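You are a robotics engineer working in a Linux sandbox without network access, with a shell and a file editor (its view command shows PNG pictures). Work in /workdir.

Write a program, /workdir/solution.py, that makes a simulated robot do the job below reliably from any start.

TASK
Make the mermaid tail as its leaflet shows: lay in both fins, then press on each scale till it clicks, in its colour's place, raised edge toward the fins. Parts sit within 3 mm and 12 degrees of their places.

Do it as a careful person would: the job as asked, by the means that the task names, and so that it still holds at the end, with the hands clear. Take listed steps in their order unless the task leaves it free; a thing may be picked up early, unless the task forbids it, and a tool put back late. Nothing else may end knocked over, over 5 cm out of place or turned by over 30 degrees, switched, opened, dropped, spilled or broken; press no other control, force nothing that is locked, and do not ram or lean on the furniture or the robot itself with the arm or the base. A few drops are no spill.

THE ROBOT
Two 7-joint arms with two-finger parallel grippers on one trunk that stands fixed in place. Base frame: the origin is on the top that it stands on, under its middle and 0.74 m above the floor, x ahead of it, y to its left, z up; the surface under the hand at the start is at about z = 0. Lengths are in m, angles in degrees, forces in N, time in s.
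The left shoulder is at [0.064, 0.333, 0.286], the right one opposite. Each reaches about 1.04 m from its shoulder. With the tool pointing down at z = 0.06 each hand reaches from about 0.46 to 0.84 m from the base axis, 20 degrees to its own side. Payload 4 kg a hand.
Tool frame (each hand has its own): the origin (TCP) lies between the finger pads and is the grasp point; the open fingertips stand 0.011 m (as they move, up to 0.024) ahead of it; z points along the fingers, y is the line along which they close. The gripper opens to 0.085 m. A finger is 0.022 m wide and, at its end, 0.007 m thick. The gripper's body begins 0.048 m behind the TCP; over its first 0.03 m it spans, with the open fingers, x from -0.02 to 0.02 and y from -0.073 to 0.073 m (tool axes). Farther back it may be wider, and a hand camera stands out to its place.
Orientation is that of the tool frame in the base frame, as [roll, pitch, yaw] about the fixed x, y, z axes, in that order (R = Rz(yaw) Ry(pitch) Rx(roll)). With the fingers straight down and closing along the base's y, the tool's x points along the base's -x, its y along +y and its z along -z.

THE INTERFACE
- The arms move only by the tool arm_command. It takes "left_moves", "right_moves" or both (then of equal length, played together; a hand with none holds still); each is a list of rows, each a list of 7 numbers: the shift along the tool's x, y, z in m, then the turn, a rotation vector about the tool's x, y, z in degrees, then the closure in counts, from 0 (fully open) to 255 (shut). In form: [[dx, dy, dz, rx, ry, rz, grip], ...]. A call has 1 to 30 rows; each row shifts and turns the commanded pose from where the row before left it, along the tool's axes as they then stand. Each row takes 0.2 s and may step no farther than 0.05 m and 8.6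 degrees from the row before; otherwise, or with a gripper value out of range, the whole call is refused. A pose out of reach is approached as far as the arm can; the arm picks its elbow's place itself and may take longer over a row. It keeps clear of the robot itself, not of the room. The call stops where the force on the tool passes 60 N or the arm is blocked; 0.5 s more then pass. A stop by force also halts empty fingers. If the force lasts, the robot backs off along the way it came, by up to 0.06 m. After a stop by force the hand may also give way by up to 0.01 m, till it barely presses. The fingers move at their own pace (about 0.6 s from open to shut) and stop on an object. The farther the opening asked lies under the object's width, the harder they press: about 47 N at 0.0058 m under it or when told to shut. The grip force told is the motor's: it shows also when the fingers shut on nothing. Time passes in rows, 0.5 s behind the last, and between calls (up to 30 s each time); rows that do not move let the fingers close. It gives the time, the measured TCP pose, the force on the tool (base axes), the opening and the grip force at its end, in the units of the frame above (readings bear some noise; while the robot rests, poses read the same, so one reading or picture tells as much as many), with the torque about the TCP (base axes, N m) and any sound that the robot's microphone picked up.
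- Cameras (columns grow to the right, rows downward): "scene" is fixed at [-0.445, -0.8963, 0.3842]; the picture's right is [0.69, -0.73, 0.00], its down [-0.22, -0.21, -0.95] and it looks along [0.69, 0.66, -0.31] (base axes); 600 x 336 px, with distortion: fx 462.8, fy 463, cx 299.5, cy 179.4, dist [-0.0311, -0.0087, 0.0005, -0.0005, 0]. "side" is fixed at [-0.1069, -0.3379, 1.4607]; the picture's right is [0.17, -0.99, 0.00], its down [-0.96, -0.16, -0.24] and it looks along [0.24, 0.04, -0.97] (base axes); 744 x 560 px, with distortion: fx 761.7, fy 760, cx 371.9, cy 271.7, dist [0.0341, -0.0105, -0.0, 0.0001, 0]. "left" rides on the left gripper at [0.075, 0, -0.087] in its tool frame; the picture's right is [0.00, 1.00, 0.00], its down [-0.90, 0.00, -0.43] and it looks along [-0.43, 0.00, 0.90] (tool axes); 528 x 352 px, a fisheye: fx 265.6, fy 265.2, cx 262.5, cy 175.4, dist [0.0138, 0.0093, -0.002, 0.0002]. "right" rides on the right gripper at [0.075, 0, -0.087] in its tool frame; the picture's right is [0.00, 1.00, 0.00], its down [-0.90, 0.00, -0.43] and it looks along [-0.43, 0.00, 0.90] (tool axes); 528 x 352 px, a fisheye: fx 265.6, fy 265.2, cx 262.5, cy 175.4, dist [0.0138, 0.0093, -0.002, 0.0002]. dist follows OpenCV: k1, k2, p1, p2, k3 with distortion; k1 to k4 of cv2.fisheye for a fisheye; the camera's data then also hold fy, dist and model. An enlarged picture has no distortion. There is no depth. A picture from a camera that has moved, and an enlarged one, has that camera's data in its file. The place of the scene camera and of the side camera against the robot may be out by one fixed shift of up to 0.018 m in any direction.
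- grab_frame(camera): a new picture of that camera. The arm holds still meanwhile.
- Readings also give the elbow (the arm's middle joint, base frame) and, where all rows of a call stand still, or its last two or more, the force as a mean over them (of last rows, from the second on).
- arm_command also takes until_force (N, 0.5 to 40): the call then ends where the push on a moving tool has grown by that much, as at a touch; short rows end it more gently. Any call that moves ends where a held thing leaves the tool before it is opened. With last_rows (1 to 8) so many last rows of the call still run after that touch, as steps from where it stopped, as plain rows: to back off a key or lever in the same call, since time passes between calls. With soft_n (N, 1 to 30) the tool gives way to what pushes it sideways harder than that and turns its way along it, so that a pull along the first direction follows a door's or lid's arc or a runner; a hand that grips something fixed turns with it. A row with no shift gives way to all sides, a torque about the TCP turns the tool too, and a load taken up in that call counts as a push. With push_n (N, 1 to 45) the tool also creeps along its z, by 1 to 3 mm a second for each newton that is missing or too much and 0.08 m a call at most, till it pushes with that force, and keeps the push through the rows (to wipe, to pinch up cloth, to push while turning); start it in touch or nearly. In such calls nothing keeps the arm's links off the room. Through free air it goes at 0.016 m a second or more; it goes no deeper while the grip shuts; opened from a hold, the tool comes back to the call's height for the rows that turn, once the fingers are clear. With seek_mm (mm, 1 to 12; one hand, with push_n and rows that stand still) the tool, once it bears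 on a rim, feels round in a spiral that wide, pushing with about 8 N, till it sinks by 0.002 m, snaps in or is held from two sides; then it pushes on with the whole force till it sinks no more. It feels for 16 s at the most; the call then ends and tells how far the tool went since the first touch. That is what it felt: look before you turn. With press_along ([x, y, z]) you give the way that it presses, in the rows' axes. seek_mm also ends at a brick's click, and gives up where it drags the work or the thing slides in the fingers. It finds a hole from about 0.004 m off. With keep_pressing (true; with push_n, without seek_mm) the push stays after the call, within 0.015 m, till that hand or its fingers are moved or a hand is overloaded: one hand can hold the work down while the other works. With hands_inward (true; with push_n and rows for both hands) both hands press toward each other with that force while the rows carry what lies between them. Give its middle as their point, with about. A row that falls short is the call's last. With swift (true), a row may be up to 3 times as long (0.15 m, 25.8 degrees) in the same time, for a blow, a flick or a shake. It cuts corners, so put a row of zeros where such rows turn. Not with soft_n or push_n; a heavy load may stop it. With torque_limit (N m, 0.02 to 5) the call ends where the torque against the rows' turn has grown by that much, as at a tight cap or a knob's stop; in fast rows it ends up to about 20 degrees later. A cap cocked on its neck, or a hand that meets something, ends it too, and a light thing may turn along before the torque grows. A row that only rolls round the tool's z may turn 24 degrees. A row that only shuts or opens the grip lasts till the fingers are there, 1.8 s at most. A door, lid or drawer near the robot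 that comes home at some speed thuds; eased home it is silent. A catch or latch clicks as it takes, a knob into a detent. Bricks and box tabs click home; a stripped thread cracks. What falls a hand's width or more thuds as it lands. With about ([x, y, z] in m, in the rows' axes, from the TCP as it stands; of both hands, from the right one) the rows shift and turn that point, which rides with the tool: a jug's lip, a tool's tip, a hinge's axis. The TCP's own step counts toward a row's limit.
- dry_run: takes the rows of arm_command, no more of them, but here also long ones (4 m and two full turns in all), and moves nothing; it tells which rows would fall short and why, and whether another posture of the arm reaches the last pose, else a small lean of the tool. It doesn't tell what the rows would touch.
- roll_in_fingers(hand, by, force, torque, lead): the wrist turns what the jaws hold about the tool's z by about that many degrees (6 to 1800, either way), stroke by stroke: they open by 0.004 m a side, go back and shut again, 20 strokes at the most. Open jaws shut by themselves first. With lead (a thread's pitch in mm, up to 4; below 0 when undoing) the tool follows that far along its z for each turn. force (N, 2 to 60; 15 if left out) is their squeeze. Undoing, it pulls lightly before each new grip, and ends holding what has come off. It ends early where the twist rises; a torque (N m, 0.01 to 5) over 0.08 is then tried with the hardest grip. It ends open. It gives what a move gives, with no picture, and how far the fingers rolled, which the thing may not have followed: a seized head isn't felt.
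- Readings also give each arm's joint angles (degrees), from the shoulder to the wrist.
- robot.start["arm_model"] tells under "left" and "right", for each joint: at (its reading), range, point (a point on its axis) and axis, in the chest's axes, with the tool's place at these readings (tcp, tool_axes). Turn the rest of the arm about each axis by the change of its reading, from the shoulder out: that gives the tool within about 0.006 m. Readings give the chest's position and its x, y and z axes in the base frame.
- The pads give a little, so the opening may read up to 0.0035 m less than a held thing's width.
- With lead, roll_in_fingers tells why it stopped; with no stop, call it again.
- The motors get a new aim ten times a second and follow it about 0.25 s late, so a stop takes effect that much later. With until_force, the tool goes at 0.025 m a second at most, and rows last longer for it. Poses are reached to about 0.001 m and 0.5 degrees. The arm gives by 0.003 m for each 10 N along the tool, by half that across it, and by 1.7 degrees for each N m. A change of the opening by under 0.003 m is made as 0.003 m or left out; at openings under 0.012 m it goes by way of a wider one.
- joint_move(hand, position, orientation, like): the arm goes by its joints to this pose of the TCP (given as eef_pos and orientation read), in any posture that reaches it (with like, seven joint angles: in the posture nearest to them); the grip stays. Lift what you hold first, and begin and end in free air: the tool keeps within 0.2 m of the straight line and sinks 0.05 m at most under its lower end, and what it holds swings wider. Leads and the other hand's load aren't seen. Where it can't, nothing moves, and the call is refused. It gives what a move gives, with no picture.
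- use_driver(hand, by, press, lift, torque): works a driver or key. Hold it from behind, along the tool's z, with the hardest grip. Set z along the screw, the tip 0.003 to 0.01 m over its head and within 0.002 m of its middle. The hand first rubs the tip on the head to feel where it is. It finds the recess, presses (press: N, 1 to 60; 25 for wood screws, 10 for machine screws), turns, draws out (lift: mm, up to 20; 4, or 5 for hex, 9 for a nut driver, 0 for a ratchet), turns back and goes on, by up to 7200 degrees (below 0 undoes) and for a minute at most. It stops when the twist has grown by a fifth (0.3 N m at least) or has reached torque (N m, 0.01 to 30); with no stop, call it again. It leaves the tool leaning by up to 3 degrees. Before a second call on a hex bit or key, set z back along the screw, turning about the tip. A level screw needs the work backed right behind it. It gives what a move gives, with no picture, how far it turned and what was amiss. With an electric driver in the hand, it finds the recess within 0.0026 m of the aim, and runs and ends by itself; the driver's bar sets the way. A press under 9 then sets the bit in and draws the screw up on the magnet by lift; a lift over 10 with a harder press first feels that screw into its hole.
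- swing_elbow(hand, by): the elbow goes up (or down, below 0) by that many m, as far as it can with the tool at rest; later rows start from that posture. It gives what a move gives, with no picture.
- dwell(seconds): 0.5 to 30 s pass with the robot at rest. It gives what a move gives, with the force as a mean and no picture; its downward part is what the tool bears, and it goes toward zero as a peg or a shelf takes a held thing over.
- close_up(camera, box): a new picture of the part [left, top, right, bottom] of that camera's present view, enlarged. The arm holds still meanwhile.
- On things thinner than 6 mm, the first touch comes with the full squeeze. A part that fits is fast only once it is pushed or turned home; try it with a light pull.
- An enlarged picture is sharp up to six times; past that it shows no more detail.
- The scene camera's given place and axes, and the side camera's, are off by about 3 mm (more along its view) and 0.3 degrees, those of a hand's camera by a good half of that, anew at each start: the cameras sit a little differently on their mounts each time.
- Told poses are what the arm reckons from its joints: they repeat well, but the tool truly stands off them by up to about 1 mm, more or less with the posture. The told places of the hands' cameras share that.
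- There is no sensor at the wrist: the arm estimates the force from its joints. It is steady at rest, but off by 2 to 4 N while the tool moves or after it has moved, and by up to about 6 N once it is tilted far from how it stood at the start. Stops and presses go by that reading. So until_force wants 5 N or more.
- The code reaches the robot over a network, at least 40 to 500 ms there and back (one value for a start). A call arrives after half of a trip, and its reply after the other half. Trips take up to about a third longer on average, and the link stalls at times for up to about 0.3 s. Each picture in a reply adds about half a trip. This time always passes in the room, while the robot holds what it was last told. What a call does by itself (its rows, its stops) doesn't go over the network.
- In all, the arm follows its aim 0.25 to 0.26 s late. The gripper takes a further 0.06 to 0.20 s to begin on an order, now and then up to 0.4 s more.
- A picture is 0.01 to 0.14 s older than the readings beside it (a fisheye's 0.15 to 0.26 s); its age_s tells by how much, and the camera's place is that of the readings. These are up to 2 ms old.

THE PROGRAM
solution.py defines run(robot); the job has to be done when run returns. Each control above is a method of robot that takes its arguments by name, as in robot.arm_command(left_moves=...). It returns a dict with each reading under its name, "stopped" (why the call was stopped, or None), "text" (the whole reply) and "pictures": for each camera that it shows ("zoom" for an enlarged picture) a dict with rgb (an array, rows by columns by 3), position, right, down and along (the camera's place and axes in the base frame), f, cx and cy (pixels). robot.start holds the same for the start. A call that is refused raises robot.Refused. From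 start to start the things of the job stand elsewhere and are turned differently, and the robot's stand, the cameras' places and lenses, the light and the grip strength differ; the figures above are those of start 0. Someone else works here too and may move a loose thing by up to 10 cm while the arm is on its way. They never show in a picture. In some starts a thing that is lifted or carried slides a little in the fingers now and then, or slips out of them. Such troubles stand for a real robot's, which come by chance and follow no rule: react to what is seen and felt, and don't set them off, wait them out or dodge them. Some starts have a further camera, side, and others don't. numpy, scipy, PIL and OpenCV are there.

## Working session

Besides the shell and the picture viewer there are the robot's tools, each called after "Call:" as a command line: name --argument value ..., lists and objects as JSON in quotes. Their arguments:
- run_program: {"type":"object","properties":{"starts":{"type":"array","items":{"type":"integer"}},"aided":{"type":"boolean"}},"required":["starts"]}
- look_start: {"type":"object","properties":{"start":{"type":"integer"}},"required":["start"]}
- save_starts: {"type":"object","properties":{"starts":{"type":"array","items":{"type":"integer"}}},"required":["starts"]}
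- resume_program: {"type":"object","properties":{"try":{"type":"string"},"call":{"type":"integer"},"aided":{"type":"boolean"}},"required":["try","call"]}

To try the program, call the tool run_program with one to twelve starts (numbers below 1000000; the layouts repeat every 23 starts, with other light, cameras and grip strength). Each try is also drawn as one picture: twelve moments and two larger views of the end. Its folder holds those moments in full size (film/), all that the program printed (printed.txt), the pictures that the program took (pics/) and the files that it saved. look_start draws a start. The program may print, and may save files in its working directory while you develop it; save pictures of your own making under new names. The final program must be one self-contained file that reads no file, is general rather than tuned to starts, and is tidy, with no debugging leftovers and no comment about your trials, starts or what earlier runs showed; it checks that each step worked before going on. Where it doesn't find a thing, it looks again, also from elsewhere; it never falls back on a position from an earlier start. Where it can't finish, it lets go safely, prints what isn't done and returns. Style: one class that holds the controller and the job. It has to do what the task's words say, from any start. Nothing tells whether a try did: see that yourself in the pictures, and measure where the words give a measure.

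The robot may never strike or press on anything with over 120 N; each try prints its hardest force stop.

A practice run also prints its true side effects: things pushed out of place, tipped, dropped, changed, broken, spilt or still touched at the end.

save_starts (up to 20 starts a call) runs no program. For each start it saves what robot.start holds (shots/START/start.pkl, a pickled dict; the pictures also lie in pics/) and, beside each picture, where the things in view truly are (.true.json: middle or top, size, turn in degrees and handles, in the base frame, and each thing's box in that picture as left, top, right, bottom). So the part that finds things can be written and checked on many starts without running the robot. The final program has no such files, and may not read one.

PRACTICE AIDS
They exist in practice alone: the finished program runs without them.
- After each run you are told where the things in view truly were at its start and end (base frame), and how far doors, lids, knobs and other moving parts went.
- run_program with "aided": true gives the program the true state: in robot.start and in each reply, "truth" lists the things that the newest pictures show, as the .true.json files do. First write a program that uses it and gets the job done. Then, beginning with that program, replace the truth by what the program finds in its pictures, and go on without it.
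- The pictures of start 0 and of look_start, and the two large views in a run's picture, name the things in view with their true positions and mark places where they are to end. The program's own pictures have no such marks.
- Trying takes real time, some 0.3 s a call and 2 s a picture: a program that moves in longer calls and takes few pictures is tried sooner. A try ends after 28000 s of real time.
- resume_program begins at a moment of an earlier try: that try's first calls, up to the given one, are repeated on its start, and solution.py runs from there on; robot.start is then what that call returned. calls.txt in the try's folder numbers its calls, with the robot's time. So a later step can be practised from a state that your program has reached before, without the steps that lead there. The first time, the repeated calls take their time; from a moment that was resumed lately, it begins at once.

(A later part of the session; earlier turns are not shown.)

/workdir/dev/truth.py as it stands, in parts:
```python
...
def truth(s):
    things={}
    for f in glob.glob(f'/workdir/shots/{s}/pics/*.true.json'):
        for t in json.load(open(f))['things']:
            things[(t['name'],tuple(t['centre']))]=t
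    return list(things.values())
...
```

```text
    r=s.r.joint_move(hand=h,position=[float(x) for x in p],orientation=[float(x) for x in e],**k); s.last=r
Refused: it found no way there; nothing moved

start 7: the program ran to its end; ended at 89 s after 17 calls; force stops 0; side effects: none; picture: runs/012_start7/film.png
truly, at the start (base frame, m): tail form middle [0.305, -0.005, 0.01], turned -90.0 degrees; tail fin middle [0.467, 0.137, 0.005], turned -69.0 degrees; tail fin middle [0.459, -0.171, 0.005], turned -91.0 degrees; purple tail scale middle [0.476, 0.283, 0.01], turned 122.0 degrees; pink tail scale middle [0.366, -0.474, 0.01], turned -2.0 degrees; pink tail scale middle [0.405, 0.393, 0.022], turned 159.0 degrees; purple tail scale middle [0.19, 0.223, 0.011], turned 76.0 degrees; pink tail scale middle [0.165, -0.099, 0.01], turned 177.0 degrees; white tail scale middle [0.239, -0.224, 0.022], turned -138.0 degrees; pink tail scale middle [0.193, -0.436, 0.01], turned 107.0 degrees; purple tail scale middle [0.49, -0.171, 0.011], turned -14.0 degrees; pink tail scale middle [0.344, 0.32, 0.022], turned 24.0 degrees; pink tail scale middle [0.161, 0.346, 0.01], turned -78.0 degrees; purple tail scale middle [0.358, -0.226, 0.022], turned 65.0 degrees; white tail scale middle [0.487, -0.275, 0.01], turned 38.0 degrees; pink tail scale middle [0.469, -0.018, 0.01], turned 54.0 degrees
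truly, at the end (base frame, m): tail form middle [0.305, -0.005, 0.01], turned -90.0 degrees; tail fin middle [0.467, 0.137, 0.005], turned -69.0 degrees; tail fin middle [0.459, -0.171, 0.005], turned -91.0 degrees; purple tail scale middle [0.476, 0.283, 0.01], turned 122.0 degrees; pink tail scale middle [0.366, -0.474, 0.01], turned -2.0 degrees; pink tail scale middle [0.405, 0.393, 0.022], turned 159.0 degrees; purple tail scale middle [0.19, 0.223, 0.011], turned 76.0 degrees; pink tail scale middle [0.165, -0.099, 0.01], turned 177.0 degrees; white tail scale middle [0.239, -0.224, 0.022], turned -138.0 degrees; pink tail scale middle [0.193, -0.436, 0.01], turned 107.0 degrees; purple tail scale middle [0.49, -0.171, 0.011], turned -14.0 degrees; pink tail scale middle [0.344, 0.32, 0.022], turned 24.0 degrees; pink tail scale middle [0.161, 0.346, 0.01], turned -78.0 degrees; purple tail scale middle [0.358, -0.226, 0.022], turned 65.0 degrees; white tail scale middle [0.487, -0.275, 0.01], turned 38.0 degrees; pink tail scale middle [0.469, -0.018, 0.01], turned 54.0 degrees
diff [ 33.19103624  42.89745197   0.          46.02866669 -14.42374107
 111.75211234 143.8928993 ] [32.1, 43.0, -3.1, 46.0, -12.6, 111.3, 142.8]
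diff [ 12.21145267  29.03224787   0.          70.81400678  -5.30014725
 104.59521708 167.56370731] [10.0, 28.8, -3.7, 71.2, -4.0, 104.0, 166.2]
diff [ -33.43733478   42.91823737    0.           45.98893832   14.51600618
  111.70892247 -143.63111963] [-32.4, 42.5, 3.0, 46.6, 12.8, 111.0, -142.4]
diff [ 23.55189808  34.07148521   0.          62.21078412 -10.15001553
 106.61341741 155.51327881] [21.7, 34.2, -3.8, 62.1, -8.4, 106.3, 153.9]
diff [-1.18003056e-01  2.73649020e+01  0.00000000e+00  7.35536053e+01
  5.14151994e-02  1.04081441e+02 -1.79880544e+02] [7.8, 27.5, 13.3, 73.8, -4.1, 104.3, -174.7]
diff [ -40.00426793   56.55457319    0.           18.28033977   18.97655407
  123.33559149 -132.04241873] [-38.1, 52.8, 8.3, 25.4, 12.2, 117.8, -131.5]

start 8: the program crashed; ended at 78 s after 16 calls; force stops 0; side effects: none; picture: runs/012_start8/film.png
truly, at the start (base frame, m): tail form middle [0.314, -0.013, 0.01], turned -89.0 degrees; tail fin middle [0.483, 0.126, 0.005], turned -95.0 degrees; tail fin middle [0.476, -0.053, 0.005], turned -97.0 degrees; purple tail scale middle [0.449, 0.231, 0.01], turned 28.0 degrees; pink tail scale middle [0.486, -0.396, 0.01], turned 162.0 degrees; pink tail scale middle [0.241, 0.29, 0.022], turned 20.0 degrees; purple tail scale middle [0.156, 0.318, 0.012], turned 159.0 degrees; pink tail scale middle [0.145, -0.252, 0.01], turned 50.0 degrees; white tail scale middle [0.152, -0.181, 0.01], turned -7.0 degrees; pink tail scale middle [0.215, -0.465, 0.01], turned 101.0 degrees; purple tail scale middle [0.394, -0.385, 0.022], turned 165.0 degrees; pink tail scale middle [0.323, 0.322, 0.022], turned 137.0 degrees; pink tail scale middle [0.452, 0.367, 0.01], turned 27.0 degrees; purple tail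 scale middle [0.439, -0.259, 0.01], turned -137.0 degrees; white tail scale middle [0.221, -0.334, 0.022], turned 169.0 degrees; pink tail scale middle [0.484, 0.083, 0.019], turned -166.0 degrees
truly, at the end (base frame, m): tail form middle [0.314, -0.013, 0.01], turned -89.0 degrees; tail fin middle [0.483, 0.126, 0.005], turned -95.0 degrees; tail fin middle [0.476, -0.053, 0.005], turned -97.0 degrees; purple tail scale middle [0.449, 0.231, 0.01], turned 28.0 degrees; pink tail scale middle [0.486, -0.396, 0.01], turned 162.0 degrees; pink tail scale middle [0.241, 0.29, 0.022], turned 20.0 degrees; purple tail scale middle [0.156, 0.318, 0.012], turned 159.0 degrees; pink tail scale middle [0.145, -0.252, 0.01], turned 50.0 degrees; white tail scale middle [0.152, -0.181, 0.01], turned -7.0 degrees; pink tail scale middle [0.215, -0.465, 0.01], turned 101.0 degrees; purple tail scale middle [0.394, -0.385, 0.022], turned 165.0 degrees; pink tail scale middle [0.323, 0.322, 0.022], turned 137.0 degrees; pink tail scale middle [0.452, 0.367, 0.01], turned 27.0 degrees; purple tail scale middle [0.439, -0.259, 0.01], turned -137.0 degrees; white tail scale middle [0.221, -0.334, 0.022], turned 169.0 degrees; pink tail scale middle [0.484, 0.083, 0.019], turned -166.0 degrees
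diff [ 12.21895153  29.03180701   0.          70.78467027  -5.30406264
 104.62418426 167.55326077] [10.5, 29.1, -2.8, 70.7, -4.4, 104.6, 166.6]
diff [ -33.43093185   42.92247761    0.           45.9488503    14.51724142
  111.74523047 -143.62811811] [-32.3, 42.9, 3.4, 45.9, 12.5, 111.6, -142.2]
diff [ 23.55940973  34.07321124   0.          62.17158211 -10.15500373
 106.64899043 155.49871376] [21.2, 34.3, -4.7, 62.0, -8.1, 106.5, 153.8]
diff [-1.09804133e-01  2.73641947e+01  0.00000000e+00  7.35186055e+01
  4.78503352e-02  1.04117155e+02 -1.79888813e+02] [7.3, 27.4, 12.5, 73.9, -3.8, 104.2, -175.1]
diff [ -23.76231427   34.06092767    0.           62.19313161   10.23588145
  106.60416879 -155.29324954] [-22.4, 33.9, 3.0, 62.5, 9.0, 106.2, -153.9]
Traceback (most recent call last):
  File "solution.py", line 167, in run
    for y in (-0.11,-0.33,-0.55,-0.75): go('right',view(y)); snap('right')
                                        ~~^^^^^^^^^^^^^^^^^
  File "solution.py", line 160, in go
    r=b.jm(h,T[:3,3],T[:3,:3],like=[float(x) for x in q])
  File "solution.py", line 57, in jm
    r=s.r.joint_move(hand=h,position=[float(x) for x in p],orientation=[float(x) for x in e],**k); s.last=r
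Refused: it found no way there; nothing moved

start 9: the program ran to its end; ended at 85 s after 17 calls; force stops 0; side effects: none; picture: runs/012_start9/film.png
truly, at the start (base frame, m): tail form middle [0.265, -0.026, 0.01], turned -93.0 degrees; tail fin middle [0.465, 0.13, 0.005], turned -90.0 degrees; tail fin middle [0.483, -0.443, 0.005], turned 71.0 degrees; purple tail scale middle [0.428, 0.137, 0.012], turned 164.0 degrees; pink tail scale middle [0.466, -0.402, 0.011], turned 140.0 degrees; pink tail scale middle [0.453, -0.036, 0.01], turned -106.0 degrees; purple tail scale middle [0.453, 0.216, 0.01], turned 152.0 degrees; pink tail scale middle [0.187, -0.411, 0.011], turned 79.0 degrees; white tail scale middle [0.419, -0.294, 0.01], turned -162.0 degrees; pink tail scale middle [0.391, -0.49, 0.01], turned -175.0 degrees; purple tail scale middle [0.28, -0.461, 0.01], turned -79.0 degrees; pink tail scale middle [0.157, 0.196, 0.01], turned 25.0 degrees; pink tail scale middle [0.381, 0.446, 0.01], turned 127.0 degrees; purple tail scale middle [0.471, -0.156, 0.01], turned -159.0 degrees; white tail scale middle [0.17, -0.313, 0.01], turned 137.0 degrees; pink tail scale middle [0.206, 0.389, 0.022], turned 133.0 degrees
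truly, at the end (base frame, m): tail form middle [0.265, -0.026, 0.01], turned -93.0 degrees; tail fin middle [0.465, 0.13, 0.005], turned -90.0 degrees; tail fin middle [0.483, -0.443, 0.005], turned 71.0 degrees; purple tail scale middle [0.428, 0.137, 0.012], turned 164.0 degrees; pink tail scale middle [0.466, -0.402, 0.011], turned 140.0 degrees; pink tail scale middle [0.453, -0.036, 0.01], turned -106.0 degrees; purple tail scale middle [0.453, 0.216, 0.01], turned 152.0 degrees; pink tail scale middle [0.187, -0.411, 0.011], turned 79.0 degrees; white tail scale middle [0.419, -0.294, 0.01], turned -162.0 degrees; pink tail scale middle [0.391, -0.49, 0.01], turned -175.0 degrees; purple tail scale middle [0.28, -0.461, 0.01], turned -79.0 degrees; pink tail scale middle [0.157, 0.196, 0.01], turned 25.0 degrees; pink tail scale middle [0.381, 0.446, 0.01], turned 127.0 degrees; purple tail scale middle [0.471, -0.156, 0.01], turned -159.0 degrees; white tail scale middle [0.17, -0.313, 0.01], turned 137.0 degrees; pink tail scale middle [0.206, 0.389, 0.022], turned 133.0 degrees
diff [ -33.43844187   42.87465876    0.           46.07572391   14.51210515
  111.66681698 -143.64161978] [-32.2, 42.5, 3.5, 46.6, 12.4, 111.0, -142.3]
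diff [ 23.53502715  34.02244795   0.          62.29197136 -10.14155586
 106.5847241  155.53641309] [21.1, 34.4, -4.4, 62.1, -8.5, 106.4, 153.9]
diff [-1.47492681e-01  2.73283647e+01  0.00000000e+00  7.36068954e+01
  6.42594070e-02  1.04064659e+02 -1.79850710e+02] [7.4, 27.2, 12.3, 74.2, -3.6, 103.9, -175.1]
diff [ -23.80343874   34.03472368    0.           62.27044715   10.24964765
  106.54660295 -155.26076188] [-22.4, 33.8, 2.9, 62.5, 9.0, 106.1, -153.9]
diff [ -40.03400181   56.52423774    0.           18.34670885   18.97892083
  123.29218291 -132.02396337] [-37.6, 52.7, 11.0, 25.9, 10.1, 117.7, -130.5]

start 10: the program ran to its end; ended at 85 s after 17 calls; force stops 0; side effects: none; picture: runs/012_start10/film.png
truly, at the start (base frame, m): tail form middle [0.305, -0.005, 0.01], turned -90.0 degrees; tail fin middle [0.495, 0.089, 0.005], turned -115.0 degrees; tail fin middle [0.506, -0.04, 0.005], turned 85.0 degrees; purple tail scale middle [0.356, 0.337, 0.022], turned 131.0 degrees; pink tail scale middle [0.32, -0.5, 0.01], turned 136.0 degrees; pink tail scale middle [0.5, 0.289, 0.01], turned -161.0 degrees; purple tail scale middle [0.156, 0.247, 0.01], turned -88.0 degrees; pink tail scale middle [0.49, -0.102, 0.01], turned 47.0 degrees; white tail scale middle [0.452, -0.315, 0.01], turned -125.0 degrees; pink tail scale middle [0.185, -0.399, 0.012], turned 101.0 degrees; purple tail scale middle [0.461, -0.232, 0.01], turned -128.0 degrees; pink tail scale middle [0.397, 0.439, 0.012], turned 155.0 degrees; pink tail scale middle [0.149, 0.319, 0.01], turned -63.0 degrees; purple tail scale middle [0.153, -0.248, 0.01], turned 21.0 degrees; white tail scale middle [0.309, -0.207, 0.011], turned -176.0 degrees; pink tail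 scale middle [0.333, 0.213, 0.022], turned -132.0 degrees
truly, at the end (base frame, m): tail form middle [0.305, -0.005, 0.01], turned -90.0 degrees; tail fin middle [0.495, 0.089, 0.005], turned -115.0 degrees; tail fin middle [0.506, -0.04, 0.005], turned 85.0 degrees; purple tail scale middle [0.356, 0.337, 0.022], turned 131.0 degrees; pink tail scale middle [0.32, -0.5, 0.01], turned 136.0 degrees; pink tail scale middle [0.5, 0.289, 0.01], turned -161.0 degrees; purple tail scale middle [0.156, 0.247, 0.01], turned -88.0 degrees; pink tail scale middle [0.49, -0.102, 0.01], turned 47.0 degrees; white tail scale middle [0.452, -0.315, 0.01], turned -125.0 degrees; pink tail scale middle [0.185, -0.399, 0.012], turned 101.0 degrees; purple tail scale middle [0.461, -0.232, 0.01], turned -128.0 degrees; pink tail scale middle [0.397, 0.439, 0.012], turned 155.0 degrees; pink tail scale middle [0.149, 0.319, 0.01], turned -63.0 degrees; purple tail scale middle [0.153, -0.248, 0.01], turned 21.0 degrees; white tail scale middle [0.309, -0.207, 0.011], turned -176.0 degrees; pink tail scale middle [0.333, 0.213, 0.022], turned -132.0 degrees
diff [ -33.42746539   42.86269909    0.           46.13540094   14.50334164
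  111.62337042 -143.66591112] [-32.6, 42.9, 2.3, 45.9, 13.2, 111.6, -142.9]
diff [ 23.52941272  34.03226044   0.          62.31435403 -10.13761608
 106.55401414 155.54805752] [21.4, 34.3, -4.4, 62.1, -8.2, 106.4, 153.4]
diff [-1.53624437e-01  2.73400131e+01  0.00000000e+00  7.36288817e+01
  6.69210442e-02  1.04031017e+02 -1.79844544e+02] [8.1, 27.3, 13.6, 74.1, -3.9, 104.1, -174.6]
diff [ -23.80905618   34.04453252    0.           62.29283162   10.25019659
  106.51392991 -155.26100635] [-22.0, 33.9, 3.4, 62.5, 8.9, 106.2, -153.8]
diff [ -40.0387064    56.51709122    0.           18.39886      18.9709115
  123.24814694 -132.03632831] [-36.6, 52.7, 14.2, 26.3, 8.2, 117.3, -129.7]

start 11: the program ran to its end; ended at 68 s after 17 calls; force stops 0; side effects: none; picture: runs/012_start11/film.png
truly, at the start (base frame, m): tail form middle [0.305, -0.205, 0.01], turned -90.0 degrees; tail fin middle [0.533, 0.099, 0.005], turned 57.0 degrees; tail fin middle [0.466, -0.188, 0.005], turned -102.0 degrees; purple tail scale middle [0.131, 0.169, 0.01], turned 109.0 degrees; pink tail scale middle [0.484, -0.508, 0.01], turned 161.0 degrees; pink tail scale middle [0.245, 0.263, 0.011], turned 180.0 degrees; purple tail scale middle [0.384, 0.272, 0.01], turned 161.0 degrees; pink tail scale middle [0.129, -0.602, 0.01], turned -48.0 degrees; white tail scale middle [0.337, -0.685, 0.01], turned 65.0 degrees; pink tail scale middle [0.158, -0.313, 0.01], turned -3.0 degrees; purple tail scale middle [0.336, -0.424, 0.022], turned -170.0 degrees; pink tail scale middle [0.16, 0.043, 0.01], turned -142.0 degrees; pink tail scale middle [0.366, 0.191, 0.022], turned -132.0 degrees; purple tail scale middle [0.139, -0.401, 0.01], turned -3.0 degrees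; white tail scale middle [0.478, -0.59, 0.01], turned 68.0 degrees; pink tail scale middle [0.164, -0.221, 0.01], turned 72.0 degrees
truly, at the end (base frame, m): tail form middle [0.305, -0.205, 0.01], turned -90.0 degrees; tail fin middle [0.533, 0.099, 0.005], turned 57.0 degrees; tail fin middle [0.466, -0.188, 0.005], turned -102.0 degrees; purple tail scale middle [0.131, 0.169, 0.01], turned 109.0 degrees; pink tail scale middle [0.484, -0.508, 0.01], turned 161.0 degrees; pink tail scale middle [0.245, 0.263, 0.011], turned 180.0 degrees; purple tail scale middle [0.384, 0.272, 0.01], turned 161.0 degrees; pink tail scale middle [0.129, -0.602, 0.01], turned -48.0 degrees; white tail scale middle [0.337, -0.685, 0.01], turned 65.0 degrees; pink tail scale middle [0.158, -0.313, 0.01], turned -3.0 degrees; purple tail scale middle [0.336, -0.424, 0.022], turned -170.0 degrees; pink tail scale middle [0.16, 0.043, 0.01], turned -142.0 degrees; pink tail scale middle [0.366, 0.191, 0.022], turned -132.0 degrees; purple tail scale middle [0.139, -0.401, 0.01], turned -3.0 degrees; white tail scale middle [0.478, -0.59, 0.01], turned 68.0 degrees; pink tail scale middle [0.164, -0.221, 0.01], turned 72.0 degrees
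diff [ -33.41490586   42.88175209    0.           46.06045775   14.50429785
  111.6806244  -143.66393135] [-32.7, 42.7, 2.1, 46.3, 13.3, 111.3, -142.8]
diff [ 23.51762553  34.05383196   0.          62.23721483 -10.13579678
 106.61077636 155.54988652] [21.3, 34.2, -4.2, 62.2, -8.6, 106.4, 153.8]
diff [-1.62861099e-01  2.73635423e+01  0.00000000e+00  7.35519218e+01
  7.09612249e-02  1.04084437e+02 -1.79835129e+02] [7.4, 27.6, 12.4, 73.7, -3.6, 104.5, -175.1]
diff [ -23.81244066   34.07839646    0.           62.19411883   10.25498066
  106.57714454 -155.24551218] [-22.3, 33.8, 3.1, 62.6, 9.0, 106.0, -153.9]
diff [ -40.03814003   56.65383454    0.           18.05812265   19.01440357
  123.44121351 -131.95747502] [-38.1, 52.6, 8.5, 25.7, 11.9, 117.5, -131.3]
```

```bash
cd /workdir; ls; ls dev runs; cat dev/kin.py; cat dev/base.py; cat dev/cam.py; cat dev/e9.py
```

```text
dev
pics
runs
shots
solution.py
start0
dev:
base.py
cal1.py
cal2.py
cal_cam0.pkl
cal_cam1.pkl
cal_tool0.pkl
cal_tool1.pkl
cam.py
e1.py
e2.py
e3.py
e4.py
e5.py
e6.py
e7.py
e8.py
e9.py
kin.py
m.png
mont.py
pk.py
t1.py
t2.py
t3.py
t4.py
truth.py

runs:
003_start3
004_start3
005_start3
006_start3
007_start3
008_start3
009_start3
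010_start3
011_start3
012_start0
012_start1
012_start10
012_start11
012_start2
012_start3
012_start4
012_start5
012_start6
012_start7
012_start8
012_start9
from types import SimpleNamespace as Record

import cv2
import numpy as np
from scipy.spatial.transform import Rotation

HANDS = ("left", "right")


def turn(axis, degrees):
    """Turns about a coordinate axis, as 4 x 4 poses."""
    angle = np.radians(np.asarray(degrees, float))
    i, j = {"x": (1, 2), "y": (2, 0), "z": (0, 1)}[axis]
    T = np.tile(np.eye(4), angle.shape + (1, 1))
    T[..., i, i] = T[..., j, j] = np.cos(angle)
    T[..., j, i] = np.sin(angle)
    T[..., i, j] = -np.sin(angle)
    return T


def shift(x=0.0, y=0.0, z=0.0):
    offset = np.stack(np.broadcast_arrays(x, y, z), -1)
    T = np.tile(np.eye(4), offset.shape[:-1] + (1, 1))
    T[..., :3, 3] = offset
    return T


def pose(axes, origin):
    T = shift(*np.moveaxis(np.asarray(origin, float), -1, 0))
    T[..., :3, :3] = axes
    return T


def place(T, points):
    return points @ np.swapaxes(T[..., :3, :3], -1, -2) + T[..., None, :3, 3]


inv = np.linalg.inv
DOWN = turn("y", 180)


def arm_geometry(model, chest):
    """The arm's links when it stands straight up, unwound from the told model."""
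    T, points, signs = np.eye(4), [], []
    for point, axis, angle in zip(np.array(model["point"]), np.array(model["axis"]), model["at"]):
        points.append(place(T, point)[0])
        signs.append(np.sign((T[:3, :3] @ axis).sum()))
        back = Rotation.from_rotvec(-axis / np.linalg.norm(axis) * angle, degrees=True).as_matrix()
        T = T @ pose(back, point - back @ point)
    tcp = place(T, np.array(model["tcp"]))[0]
    shoulder = np.array([*points[0][:2], points[1][2]])
    return Record(shoulder=shoulder + chest, signs=np.array(signs), range=np.array(model["range"]),
                  offset=points[2][1] - shoulder[1], jog=points[5][1] - points[2][1],
                  upper=points[3][2] - points[1][2], fore=points[5][2] - points[3][2], hand=tcp[2] - points[5][2])


def forward(arm, joints):
    """Elbow, wrist and tool pose at these joint angles."""
    a = np.moveaxis(joints * arm.signs, -1, 0)
    elbow = (shift(*arm.shoulder) @ turn("z", a[0]) @ turn("y", a[1]) @ shift(y=arm.offset) @ turn("z", a[2])
             @ shift(0, arm.jog, arm.upper) @ turn("y", a[3]))
    wrist = elbow @ shift(z=arm.fore) @ turn("z", a[4]) @ turn("y", a[5])
    return elbow[..., :3, 3], wrist[..., :3, 3], wrist @ turn("z", a[6] + 180) @ shift(z=arm.hand)


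def postures(arm, tools, swivels):
    """Elbow-up joint angles for each tool pose, swivel of the upper arm and side of the wrist; NaN out of reach."""
    to = (tools[:, :3, 3] - tools[:, :3, 2] * arm.hand - arm.shoulder)[:, None]
    a3 = np.radians(swivels) + 0 * to[..., 0]
    c3, s3 = np.cos(a3), np.sin(a3)
    rest = arm.offset ** 2 + arm.jog ** 2 + arm.upper ** 2 + arm.fore ** 2 + 2 * arm.offset * arm.jog * c3
    by_cos, by_sin = 2 * arm.upper * arm.fore, 2 * arm.offset * arm.fore * s3
    with np.errstate(invalid="ignore"):
        a4 = np.arctan2(by_sin, by_cos) + np.arccos(((to ** 2).sum(-1) - rest) / np.hypot(by_cos, by_sin))
        ux = c3 * arm.fore * np.sin(a4) - s3 * arm.jog
        uy = s3 * arm.fore * np.sin(a4) + c3 * arm.jog + arm.offset
        uz = arm.upper + arm.fore * np.cos(a4)
        a2 = np.arccos(to[..., 2] / np.hypot(ux, uz)) - np.arctan2(ux, uz)
    a1 = np.arctan2(to[..., 1], to[..., 0]) - np.arctan2(uy, np.cos(a2) * ux + np.sin(a2) * uz)
    a1, a2, a3, a4 = np.degrees([a1, a2, a3, a4])
    forearm = turn("z", a1) @ turn("y", a2) @ turn("z", a3) @ turn("y", a4)
    M = np.swapaxes(forearm[..., :3, :3], -1, -2) @ tools[:, None, :3, :3]
    a5, a6, a7 = np.degrees([np.arctan2(M[..., 1, 2], M[..., 0, 2]), np.arccos(np.clip(M[..., 2, 2], -1, 1)),
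                             np.arctan2(-M[..., 2, 1], M[..., 2, 0])])
    both = np.concatenate([np.stack([a1, a2, a3, a4, a5, a6, a7], -1),
                           np.stack([a1, a2, a3, a4, a5 + 180, -a6, a7 + 180], -1)], 1)
    return (both * arm.signs + 180) % 360 - 180
import numpy as np, cv2, pickle, time, os
from scipy.spatial.transform import Rotation as Rot
def Rdown(yaw=0.0, pitch=0.0):
    # yaw 0: camera on the robot's side; pitch>0 leans the fingers ahead
    return Rot.from_euler('z',yaw,degrees=True).as_matrix()@Rot.from_euler('y',-pitch,degrees=True).as_matrix()@np.diag([-1.,1,-1])
class B:
    def __init__(s,robot):
        s.r=robot; s.last=robot.start; s.grip={'left':0,'right':0}; s.n=0
    def pose(s,h):
        return np.array(s.last[h+'_eef_pos']), Rot.from_euler('xyz',s.last[h+'_orientation'],degrees=True).as_matrix()
    def rows(s,h,p1,R1,step=0.045,ang=8.0,start=None,grip=None):
        p0,R0=start or s.pose(h)
        rv=Rot.from_matrix(R0.T@R1).as_rotvec()
        n=max(1,int(np.ceil(max(np.linalg.norm(np.array(p1)-p0)/step,np.degrees(np.linalg.norm(rv))/ang))))
        out=[]; g=s.grip[h] if grip is None else grip
        for i in range(n):
            R=R0@Rot.from_rotvec(rv*i/n).as_matrix()
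            out.append([*(R.T@(np.array(p1)-p0)/n),*np.degrees(rv/n),g])
        return [[float(x) for x in r] for r in out]
    def cmd(s,h,rows,**k):
        s.last=s.r.arm_command(**{h+'_moves':rows},**k); s.grip[h]=rows[-1][6]
        return s.last
    def move(s,h,p,R,step=0.045,v=True,**k):
        rows=s.rows(h,p,R,step)
        for i in range(0,len(rows),30):
            r=s.cmd(h,rows[i:i+30],**k)
            if r['stopped']: break
        q,Q=s.pose(h)
        if v: print('move',h,np.round(p,4),'err',np.round((q-p)*1000,1),np.round(np.degrees(Rot.from_matrix(R.T@Q).as_rotvec()),2),'stop',r['stopped'],'t',r['t'],'F',r[h+'_ft_force'],'w',r[h+'_width'],list(r['pictures']))
        return r
    def save(s,name,obj):
        pickle.dump(obj,open(name+'.pkl','wb'))
    def campose(s,h):
        p,R=s.pose(h)
        return p+R@np.array([0.075,0,-0.087]), R@np.array([[0,-0.903,-0.43],[1,0,0],[0,-0.43,0.903]])
    def zoom(s,h,pt,half,name=None):
        c,C=s.campose(h)
        v=C.T@(np.array(pt)-c); d=np.linalg.norm(v)
        th=np.arctan2(np.hypot(v[0],v[1]),v[2]); r=265.6*th*(1+0.0138*th*th)
        u=262.5+r*v[0]/max(1e-9,np.hypot(v[0],v[1])); w=175.4+r*v[1]/max(1e-9,np.hypot(v[0],v[1]))
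        k=265.6*half/d
        z=s.r.close_up(camera=h,box=[float(max(0,u-k)),float(max(0,w-k)),float(min(528,u+k)),float(min(352,w+k))])
        if name: s.save(name,dict(pic=z['pictures']['zoom'],left=s.pose('left'),right=s.pose('right'),truth=z.get('truth')))
        return z['pictures']['zoom']
    def look_from(s,h,pt,campos,up=(0,0,1),tilt=0):
        # tool pose that puts the camera at campos, looking at pt; picture's down points to 'up'
        a=np.array(pt)-np.array(campos); a/=np.linalg.norm(a)
        d=np.array(up,float); d-=a*(a@d); d/=np.linalg.norm(d); r=np.cross(d,a)
        C=np.c_[r,d,a]@Rot.from_euler('x',tilt,degrees=True).as_matrix()
        R=C@np.array([[0,-0.903,-0.43],[1,0,0],[0,-0.43,0.903]]).T
        R=Rot.from_matrix(R).as_matrix()
        return np.array(campos)-R@np.array([0.075,0,-0.087]),R
    def setgrip(s,h,g,n=1):
        return s.cmd(h,[[0,0,0,0,0,0,g]]*n)
    def jm(s,h,p,R,**k):
        e=Rot.from_matrix(R).as_euler('xyz',degrees=True)
        r=s.r.joint_move(hand=h,position=[float(x) for x in p],orientation=[float(x) for x in e],**k); s.last=r
        return r
    def show(s,h,tag=''):
        r=s.last
        extra={k:v for k,v in r.items() if not any(k.startswith(a) for a in ('left','right','chest','pictures','text','truth','arm_model'))}
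        extra=[l for l in r['text'].split('\n') if not l.startswith(('t:','left_','right_','chest','left joints','right joints'))]
        print(tag,r['t'],r[h+'_eef_pos'],r[h+'_orientation'],'F',r[h+'_ft_force'],'w',r[h+'_width'],r[h+'_finger_force'],extra)
def Rz(a): return Rot.from_euler('z',a,degrees=True).as_matrix()
def Ry(a): return Rot.from_euler('y',a,degrees=True).as_matrix()
def Rx(a): return Rot.from_euler('x',a,degrees=True).as_matrix()
import numpy as np, cv2
class Cam:
    def __init__(s,pic):
        s.rgb=pic['rgb']; s.c=np.array(pic['position'],float)
        C=np.c_[pic['right'],pic['down'],pic['along']].astype(float)
        u,_,vt=np.linalg.svd(C); s.C=u@vt
        s.f=pic['f']; s.fy=pic.get('fy',pic['f']); s.cx=pic['cx']; s.cy=pic['cy']
        s.model=pic.get('model'); s.dist=np.array(pic.get('dist',[]),float)
    def proj(s,P):
        v=(np.asarray(P,float)-s.c)@s.C
        if s.model=='fisheye':
            r=np.hypot(v[...,0],v[...,1])+1e-12; th=np.arctan2(r,v[...,2]); t2=th*th; k=s.dist
            d=th*(1+t2*(k[0]+t2*(k[1]+t2*(k[2]+t2*k[3]))))/r
            x,y=v[...,0]*d,v[...,1]*d
        else:
            x,y=v[...,0]/v[...,2],v[...,1]/v[...,2]
            if s.model=='radial':
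                k1,k2,p1,p2,k3=s.dist; r2=x*x+y*y; g=1+r2*(k1+r2*(k2+r2*k3))
                x,y=x*g+2*p1*x*y+p2*(r2+2*x*x), y*g+p1*(r2+2*y*y)+2*p2*x*y
        return np.stack([s.cx+s.f*x,s.cy+s.fy*y],-1)
    def ray(s,uv):
        uv=np.asarray(uv,float); x=(uv[...,0]-s.cx)/s.f; y=(uv[...,1]-s.cy)/s.fy
        if s.model=='fisheye':
            d=np.hypot(x,y)+1e-12; th=d.copy(); k=s.dist
            for _ in range(8):
                t2=th*th; th=d/(1+t2*(k[0]+t2*(k[1]+t2*(k[2]+t2*k[3]))))
            v=np.stack([x/d*np.sin(th),y/d*np.sin(th),np.cos(th)],-1)
        else:
            v=np.stack([x,y,np.ones_like(x)],-1); v/=np.linalg.norm(v,axis=-1,keepdims=True)
        return v@s.C.T
    def onz(s,uv,z):
        r=s.ray(uv); return s.c+r*((z-s.c[2])/r[...,2])[...,None]
    def warp(s,P):
        uv=s.proj(P).astype(np.float32)
        return cv2.remap(s.rgb,uv[...,0],uv[...,1],cv2.INTER_CUBIC)
def run(robot):
    b=B(robot); st=robot.start
    arms={h:arm_geometry(st['arm_model'][h],np.array(st['chest position'])) for h in HANDS}
    out=[]
    def go(h,T):
        q=postures(arms[h],T[None],np.array([0.]))[0,0]
        r=b.jm(h,T[:3,3],T[:3,:3],like=[float(x) for x in q])
        if np.abs(q-r[h+'_joint angles']).max()>2: print('diff',q,r[h+'_joint angles'])
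    def view(y,x=0.40): return shift(x,y,0.43)@turn('y',25)@DOWN@shift(-0.075,0,0.087)
    def snap(h):
        r=robot.grab_frame(camera=h); out.append(dict(hand=h,pic=r['pictures'][h],pose=b.pose(h)))
    go('right',view(-0.45))
    for y in (0.0,0.22,0.44,0.66): go('left',view(y)); snap('left')
    for y in (-0.11,-0.33,-0.55,-0.75): go('right',view(y)); snap('right')
    b.save('survey',out)
```

View /workdir/start0/pics/000_side.png

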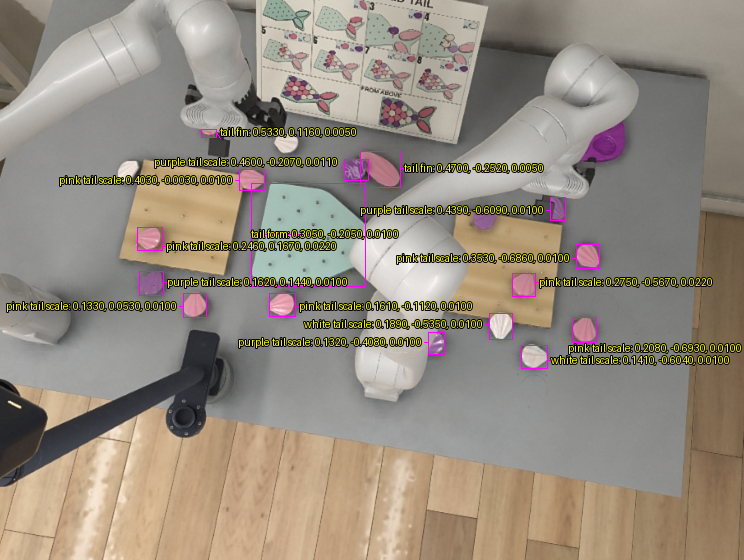

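```bash
cd /workdir; cat dev/pk.py dev/truth.py dev/mont.py; ls runs/006_start3 runs/007_start3 runs/005_start3; python3 dev/pk.py runs/006_start3 4 400 f0 f2 f5 f8 n0 n1 n3 b0; cp dev/m.png dev/m1.png; python3 dev/pk.py runs/007_start3 4 400 p0 h0 v0 w0 x0 p1 v1 x1; python3 -c "
import sys; sys.path.insert(0,'dev')
from truth import truth
for t in truth(3)[:5]: print(t)"
```

```text
import sys,pickle,cv2
sys.path.insert(0,'/workdir/dev')
from mont import mont
run=sys.argv[1]; cols=int(sys.argv[2]); w=int(sys.argv[3]) or None
ims=[]
for n in sys.argv[4:]:
    d=pickle.load(open(f'{run}/{n}.pkl','rb'))
    im=d['pic']['rgb'][:,:,::-1].copy()
    cv2.putText(im,n,(5,20),0,0.6,(0,255,255),1)
    ims.append(im)
mont(ims,cols,'/workdir/dev/m.png',w)
import json,pickle,glob,collections
def truth(s):
    things={}
    for f in glob.glob(f'/workdir/shots/{s}/pics/*.true.json'):
        for t in json.load(open(f))['things']:
            things[(t['name'],tuple(t['centre']))]=t
    return list(things.values())
if __name__=='__main__':
  for s in range(23):
    T=truth(s)
    st=pickle.load(open(f'/workdir/shots/{s}/start.pkl','rb'))
    c=collections.Counter(t['name'] for t in T)
    print(s,dict(c),list(st['pictures']), st['left_eef_pos'], st['right_eef_pos'], st['chest position'])
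    for t in T:
        if 'scale' not in t['name']: print('    ',t['name'],t['centre'],t['size'],t['yaw'],t['tilt'],t['foot_top_z'], {k:v for k,v in t.items() if k not in ('name','centre','size','yaw','tilt','foot_top_z','box')})
    print('     tilted', [(t['tilt'],t['centre'][2]) for t in T if 'scale' in t['name'] and t['tilt']>0], set(tuple(t['size']) for t in T if 'scale' in t['name']))
import sys, cv2, numpy as np
def mont(files, cols, out, w=None):
    ims=[cv2.imread(f) if isinstance(f,str) else f for f in files]
    if w: ims=[cv2.resize(i,(w,int(i.shape[0]*w/i.shape[1])),interpolation=cv2.INTER_AREA if w<i.shape[1] else cv2.INTER_CUBIC) for i in ims]
    H=max(i.shape[0] for i in ims); W=max(i.shape[1] for i in ims)
    rows=(len(ims)+cols-1)//cols
    M=np.zeros((rows*H,cols*W,3),np.uint8)
    for k,i in enumerate(ims):
        M[k//cols*H:k//cols*H+i.shape[0],k%cols*W:k%cols*W+i.shape[1]]=i
    cv2.imwrite(out,M)
if __name__=='__main__':
    mont(sys.argv[4:],int(sys.argv[2]),sys.argv[1],int(sys.argv[3]) or None)
runs/005_start3:
a0.pkl
a1.pkl
a2.pkl
a3.pkl
a5.pkl
calls.txt
film
film.png
g0.pkl
g1.pkl
pics
printed.txt
s0.pkl
s1.pkl
s2.pkl
s3.pkl
s4.pkl
s5.pkl
solution.py
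u0.pkl
u1.pkl

runs/006_start3:
b0.pkl
calls.txt
f0.pkl
f1.pkl
f10.pkl
f2.pkl
f3.pkl
f4.pkl
f5.pkl
f6.pkl
f7.pkl
f8.pkl
f9.pkl
film
film.png
l0.pkl
l1.pkl
n0.pkl
n1.pkl
n2.pkl
n3.pkl
n4.pkl
pics
printed.txt
solution.py
w100.pkl
w110.pkl
w120.pkl
w140.pkl
w180.pkl
w20.pkl
w220.pkl
w255.pkl
w40.pkl
w60.pkl
w70.pkl
w80.pkl
w90.pkl

runs/007_start3:
calls.txt
film
film.png
h0.pkl
h1.pkl
p0.pkl
p1.pkl
pics
printed.txt
solution.py
v0.pkl
v1.pkl
w0.pkl
w1.pkl
x0.pkl
x1.pkl
{'name': 'tail form', 'centre': [0.305, -0.006, 0.01], 'size': [0.326, 0.202, 0.02], 'yaw': -92.0, 'tilt': 0, 'foot_top_z': [0.0, 0.02], 'box': [-23, -74, 197, 107]}
{'name': 'tail fin', 'centre': [0.483, 0.132, 0.005], 'size': [0.1, 0.047, 0.011], 'yaw': -103.0, 'tilt': 0, 'foot_top_z': [0.0, 0.011], 'box': [134, 104, 200, 142]}
{'name': 'tail fin', 'centre': [0.475, -0.058, 0.005], 'size': [0.1, 0.047, 0.011], 'yaw': -78.0, 'tilt': 0, 'foot_top_z': [0.0, 0.011], 'box': [47, 106, 91, 140]}
{'name': 'purple tail scale', 'centre': [0.323, 0.357, 0.022], 'size': [0.049, 0.044, 0.019], 'yaw': 55.0, 'tilt': 0, 'foot_top_z': [0.012, 0.031], 'box': [309, -11, 351, 25]}
{'name': 'pink tail scale', 'centre': [0.442, -0.348, 0.01], 'size': [0.049, 0.044, 0.019], 'yaw': 85.0, 'tilt': 0, 'foot_top_z': [0.0, 0.019], 'box': [-30, 112, -18, 135]}
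```

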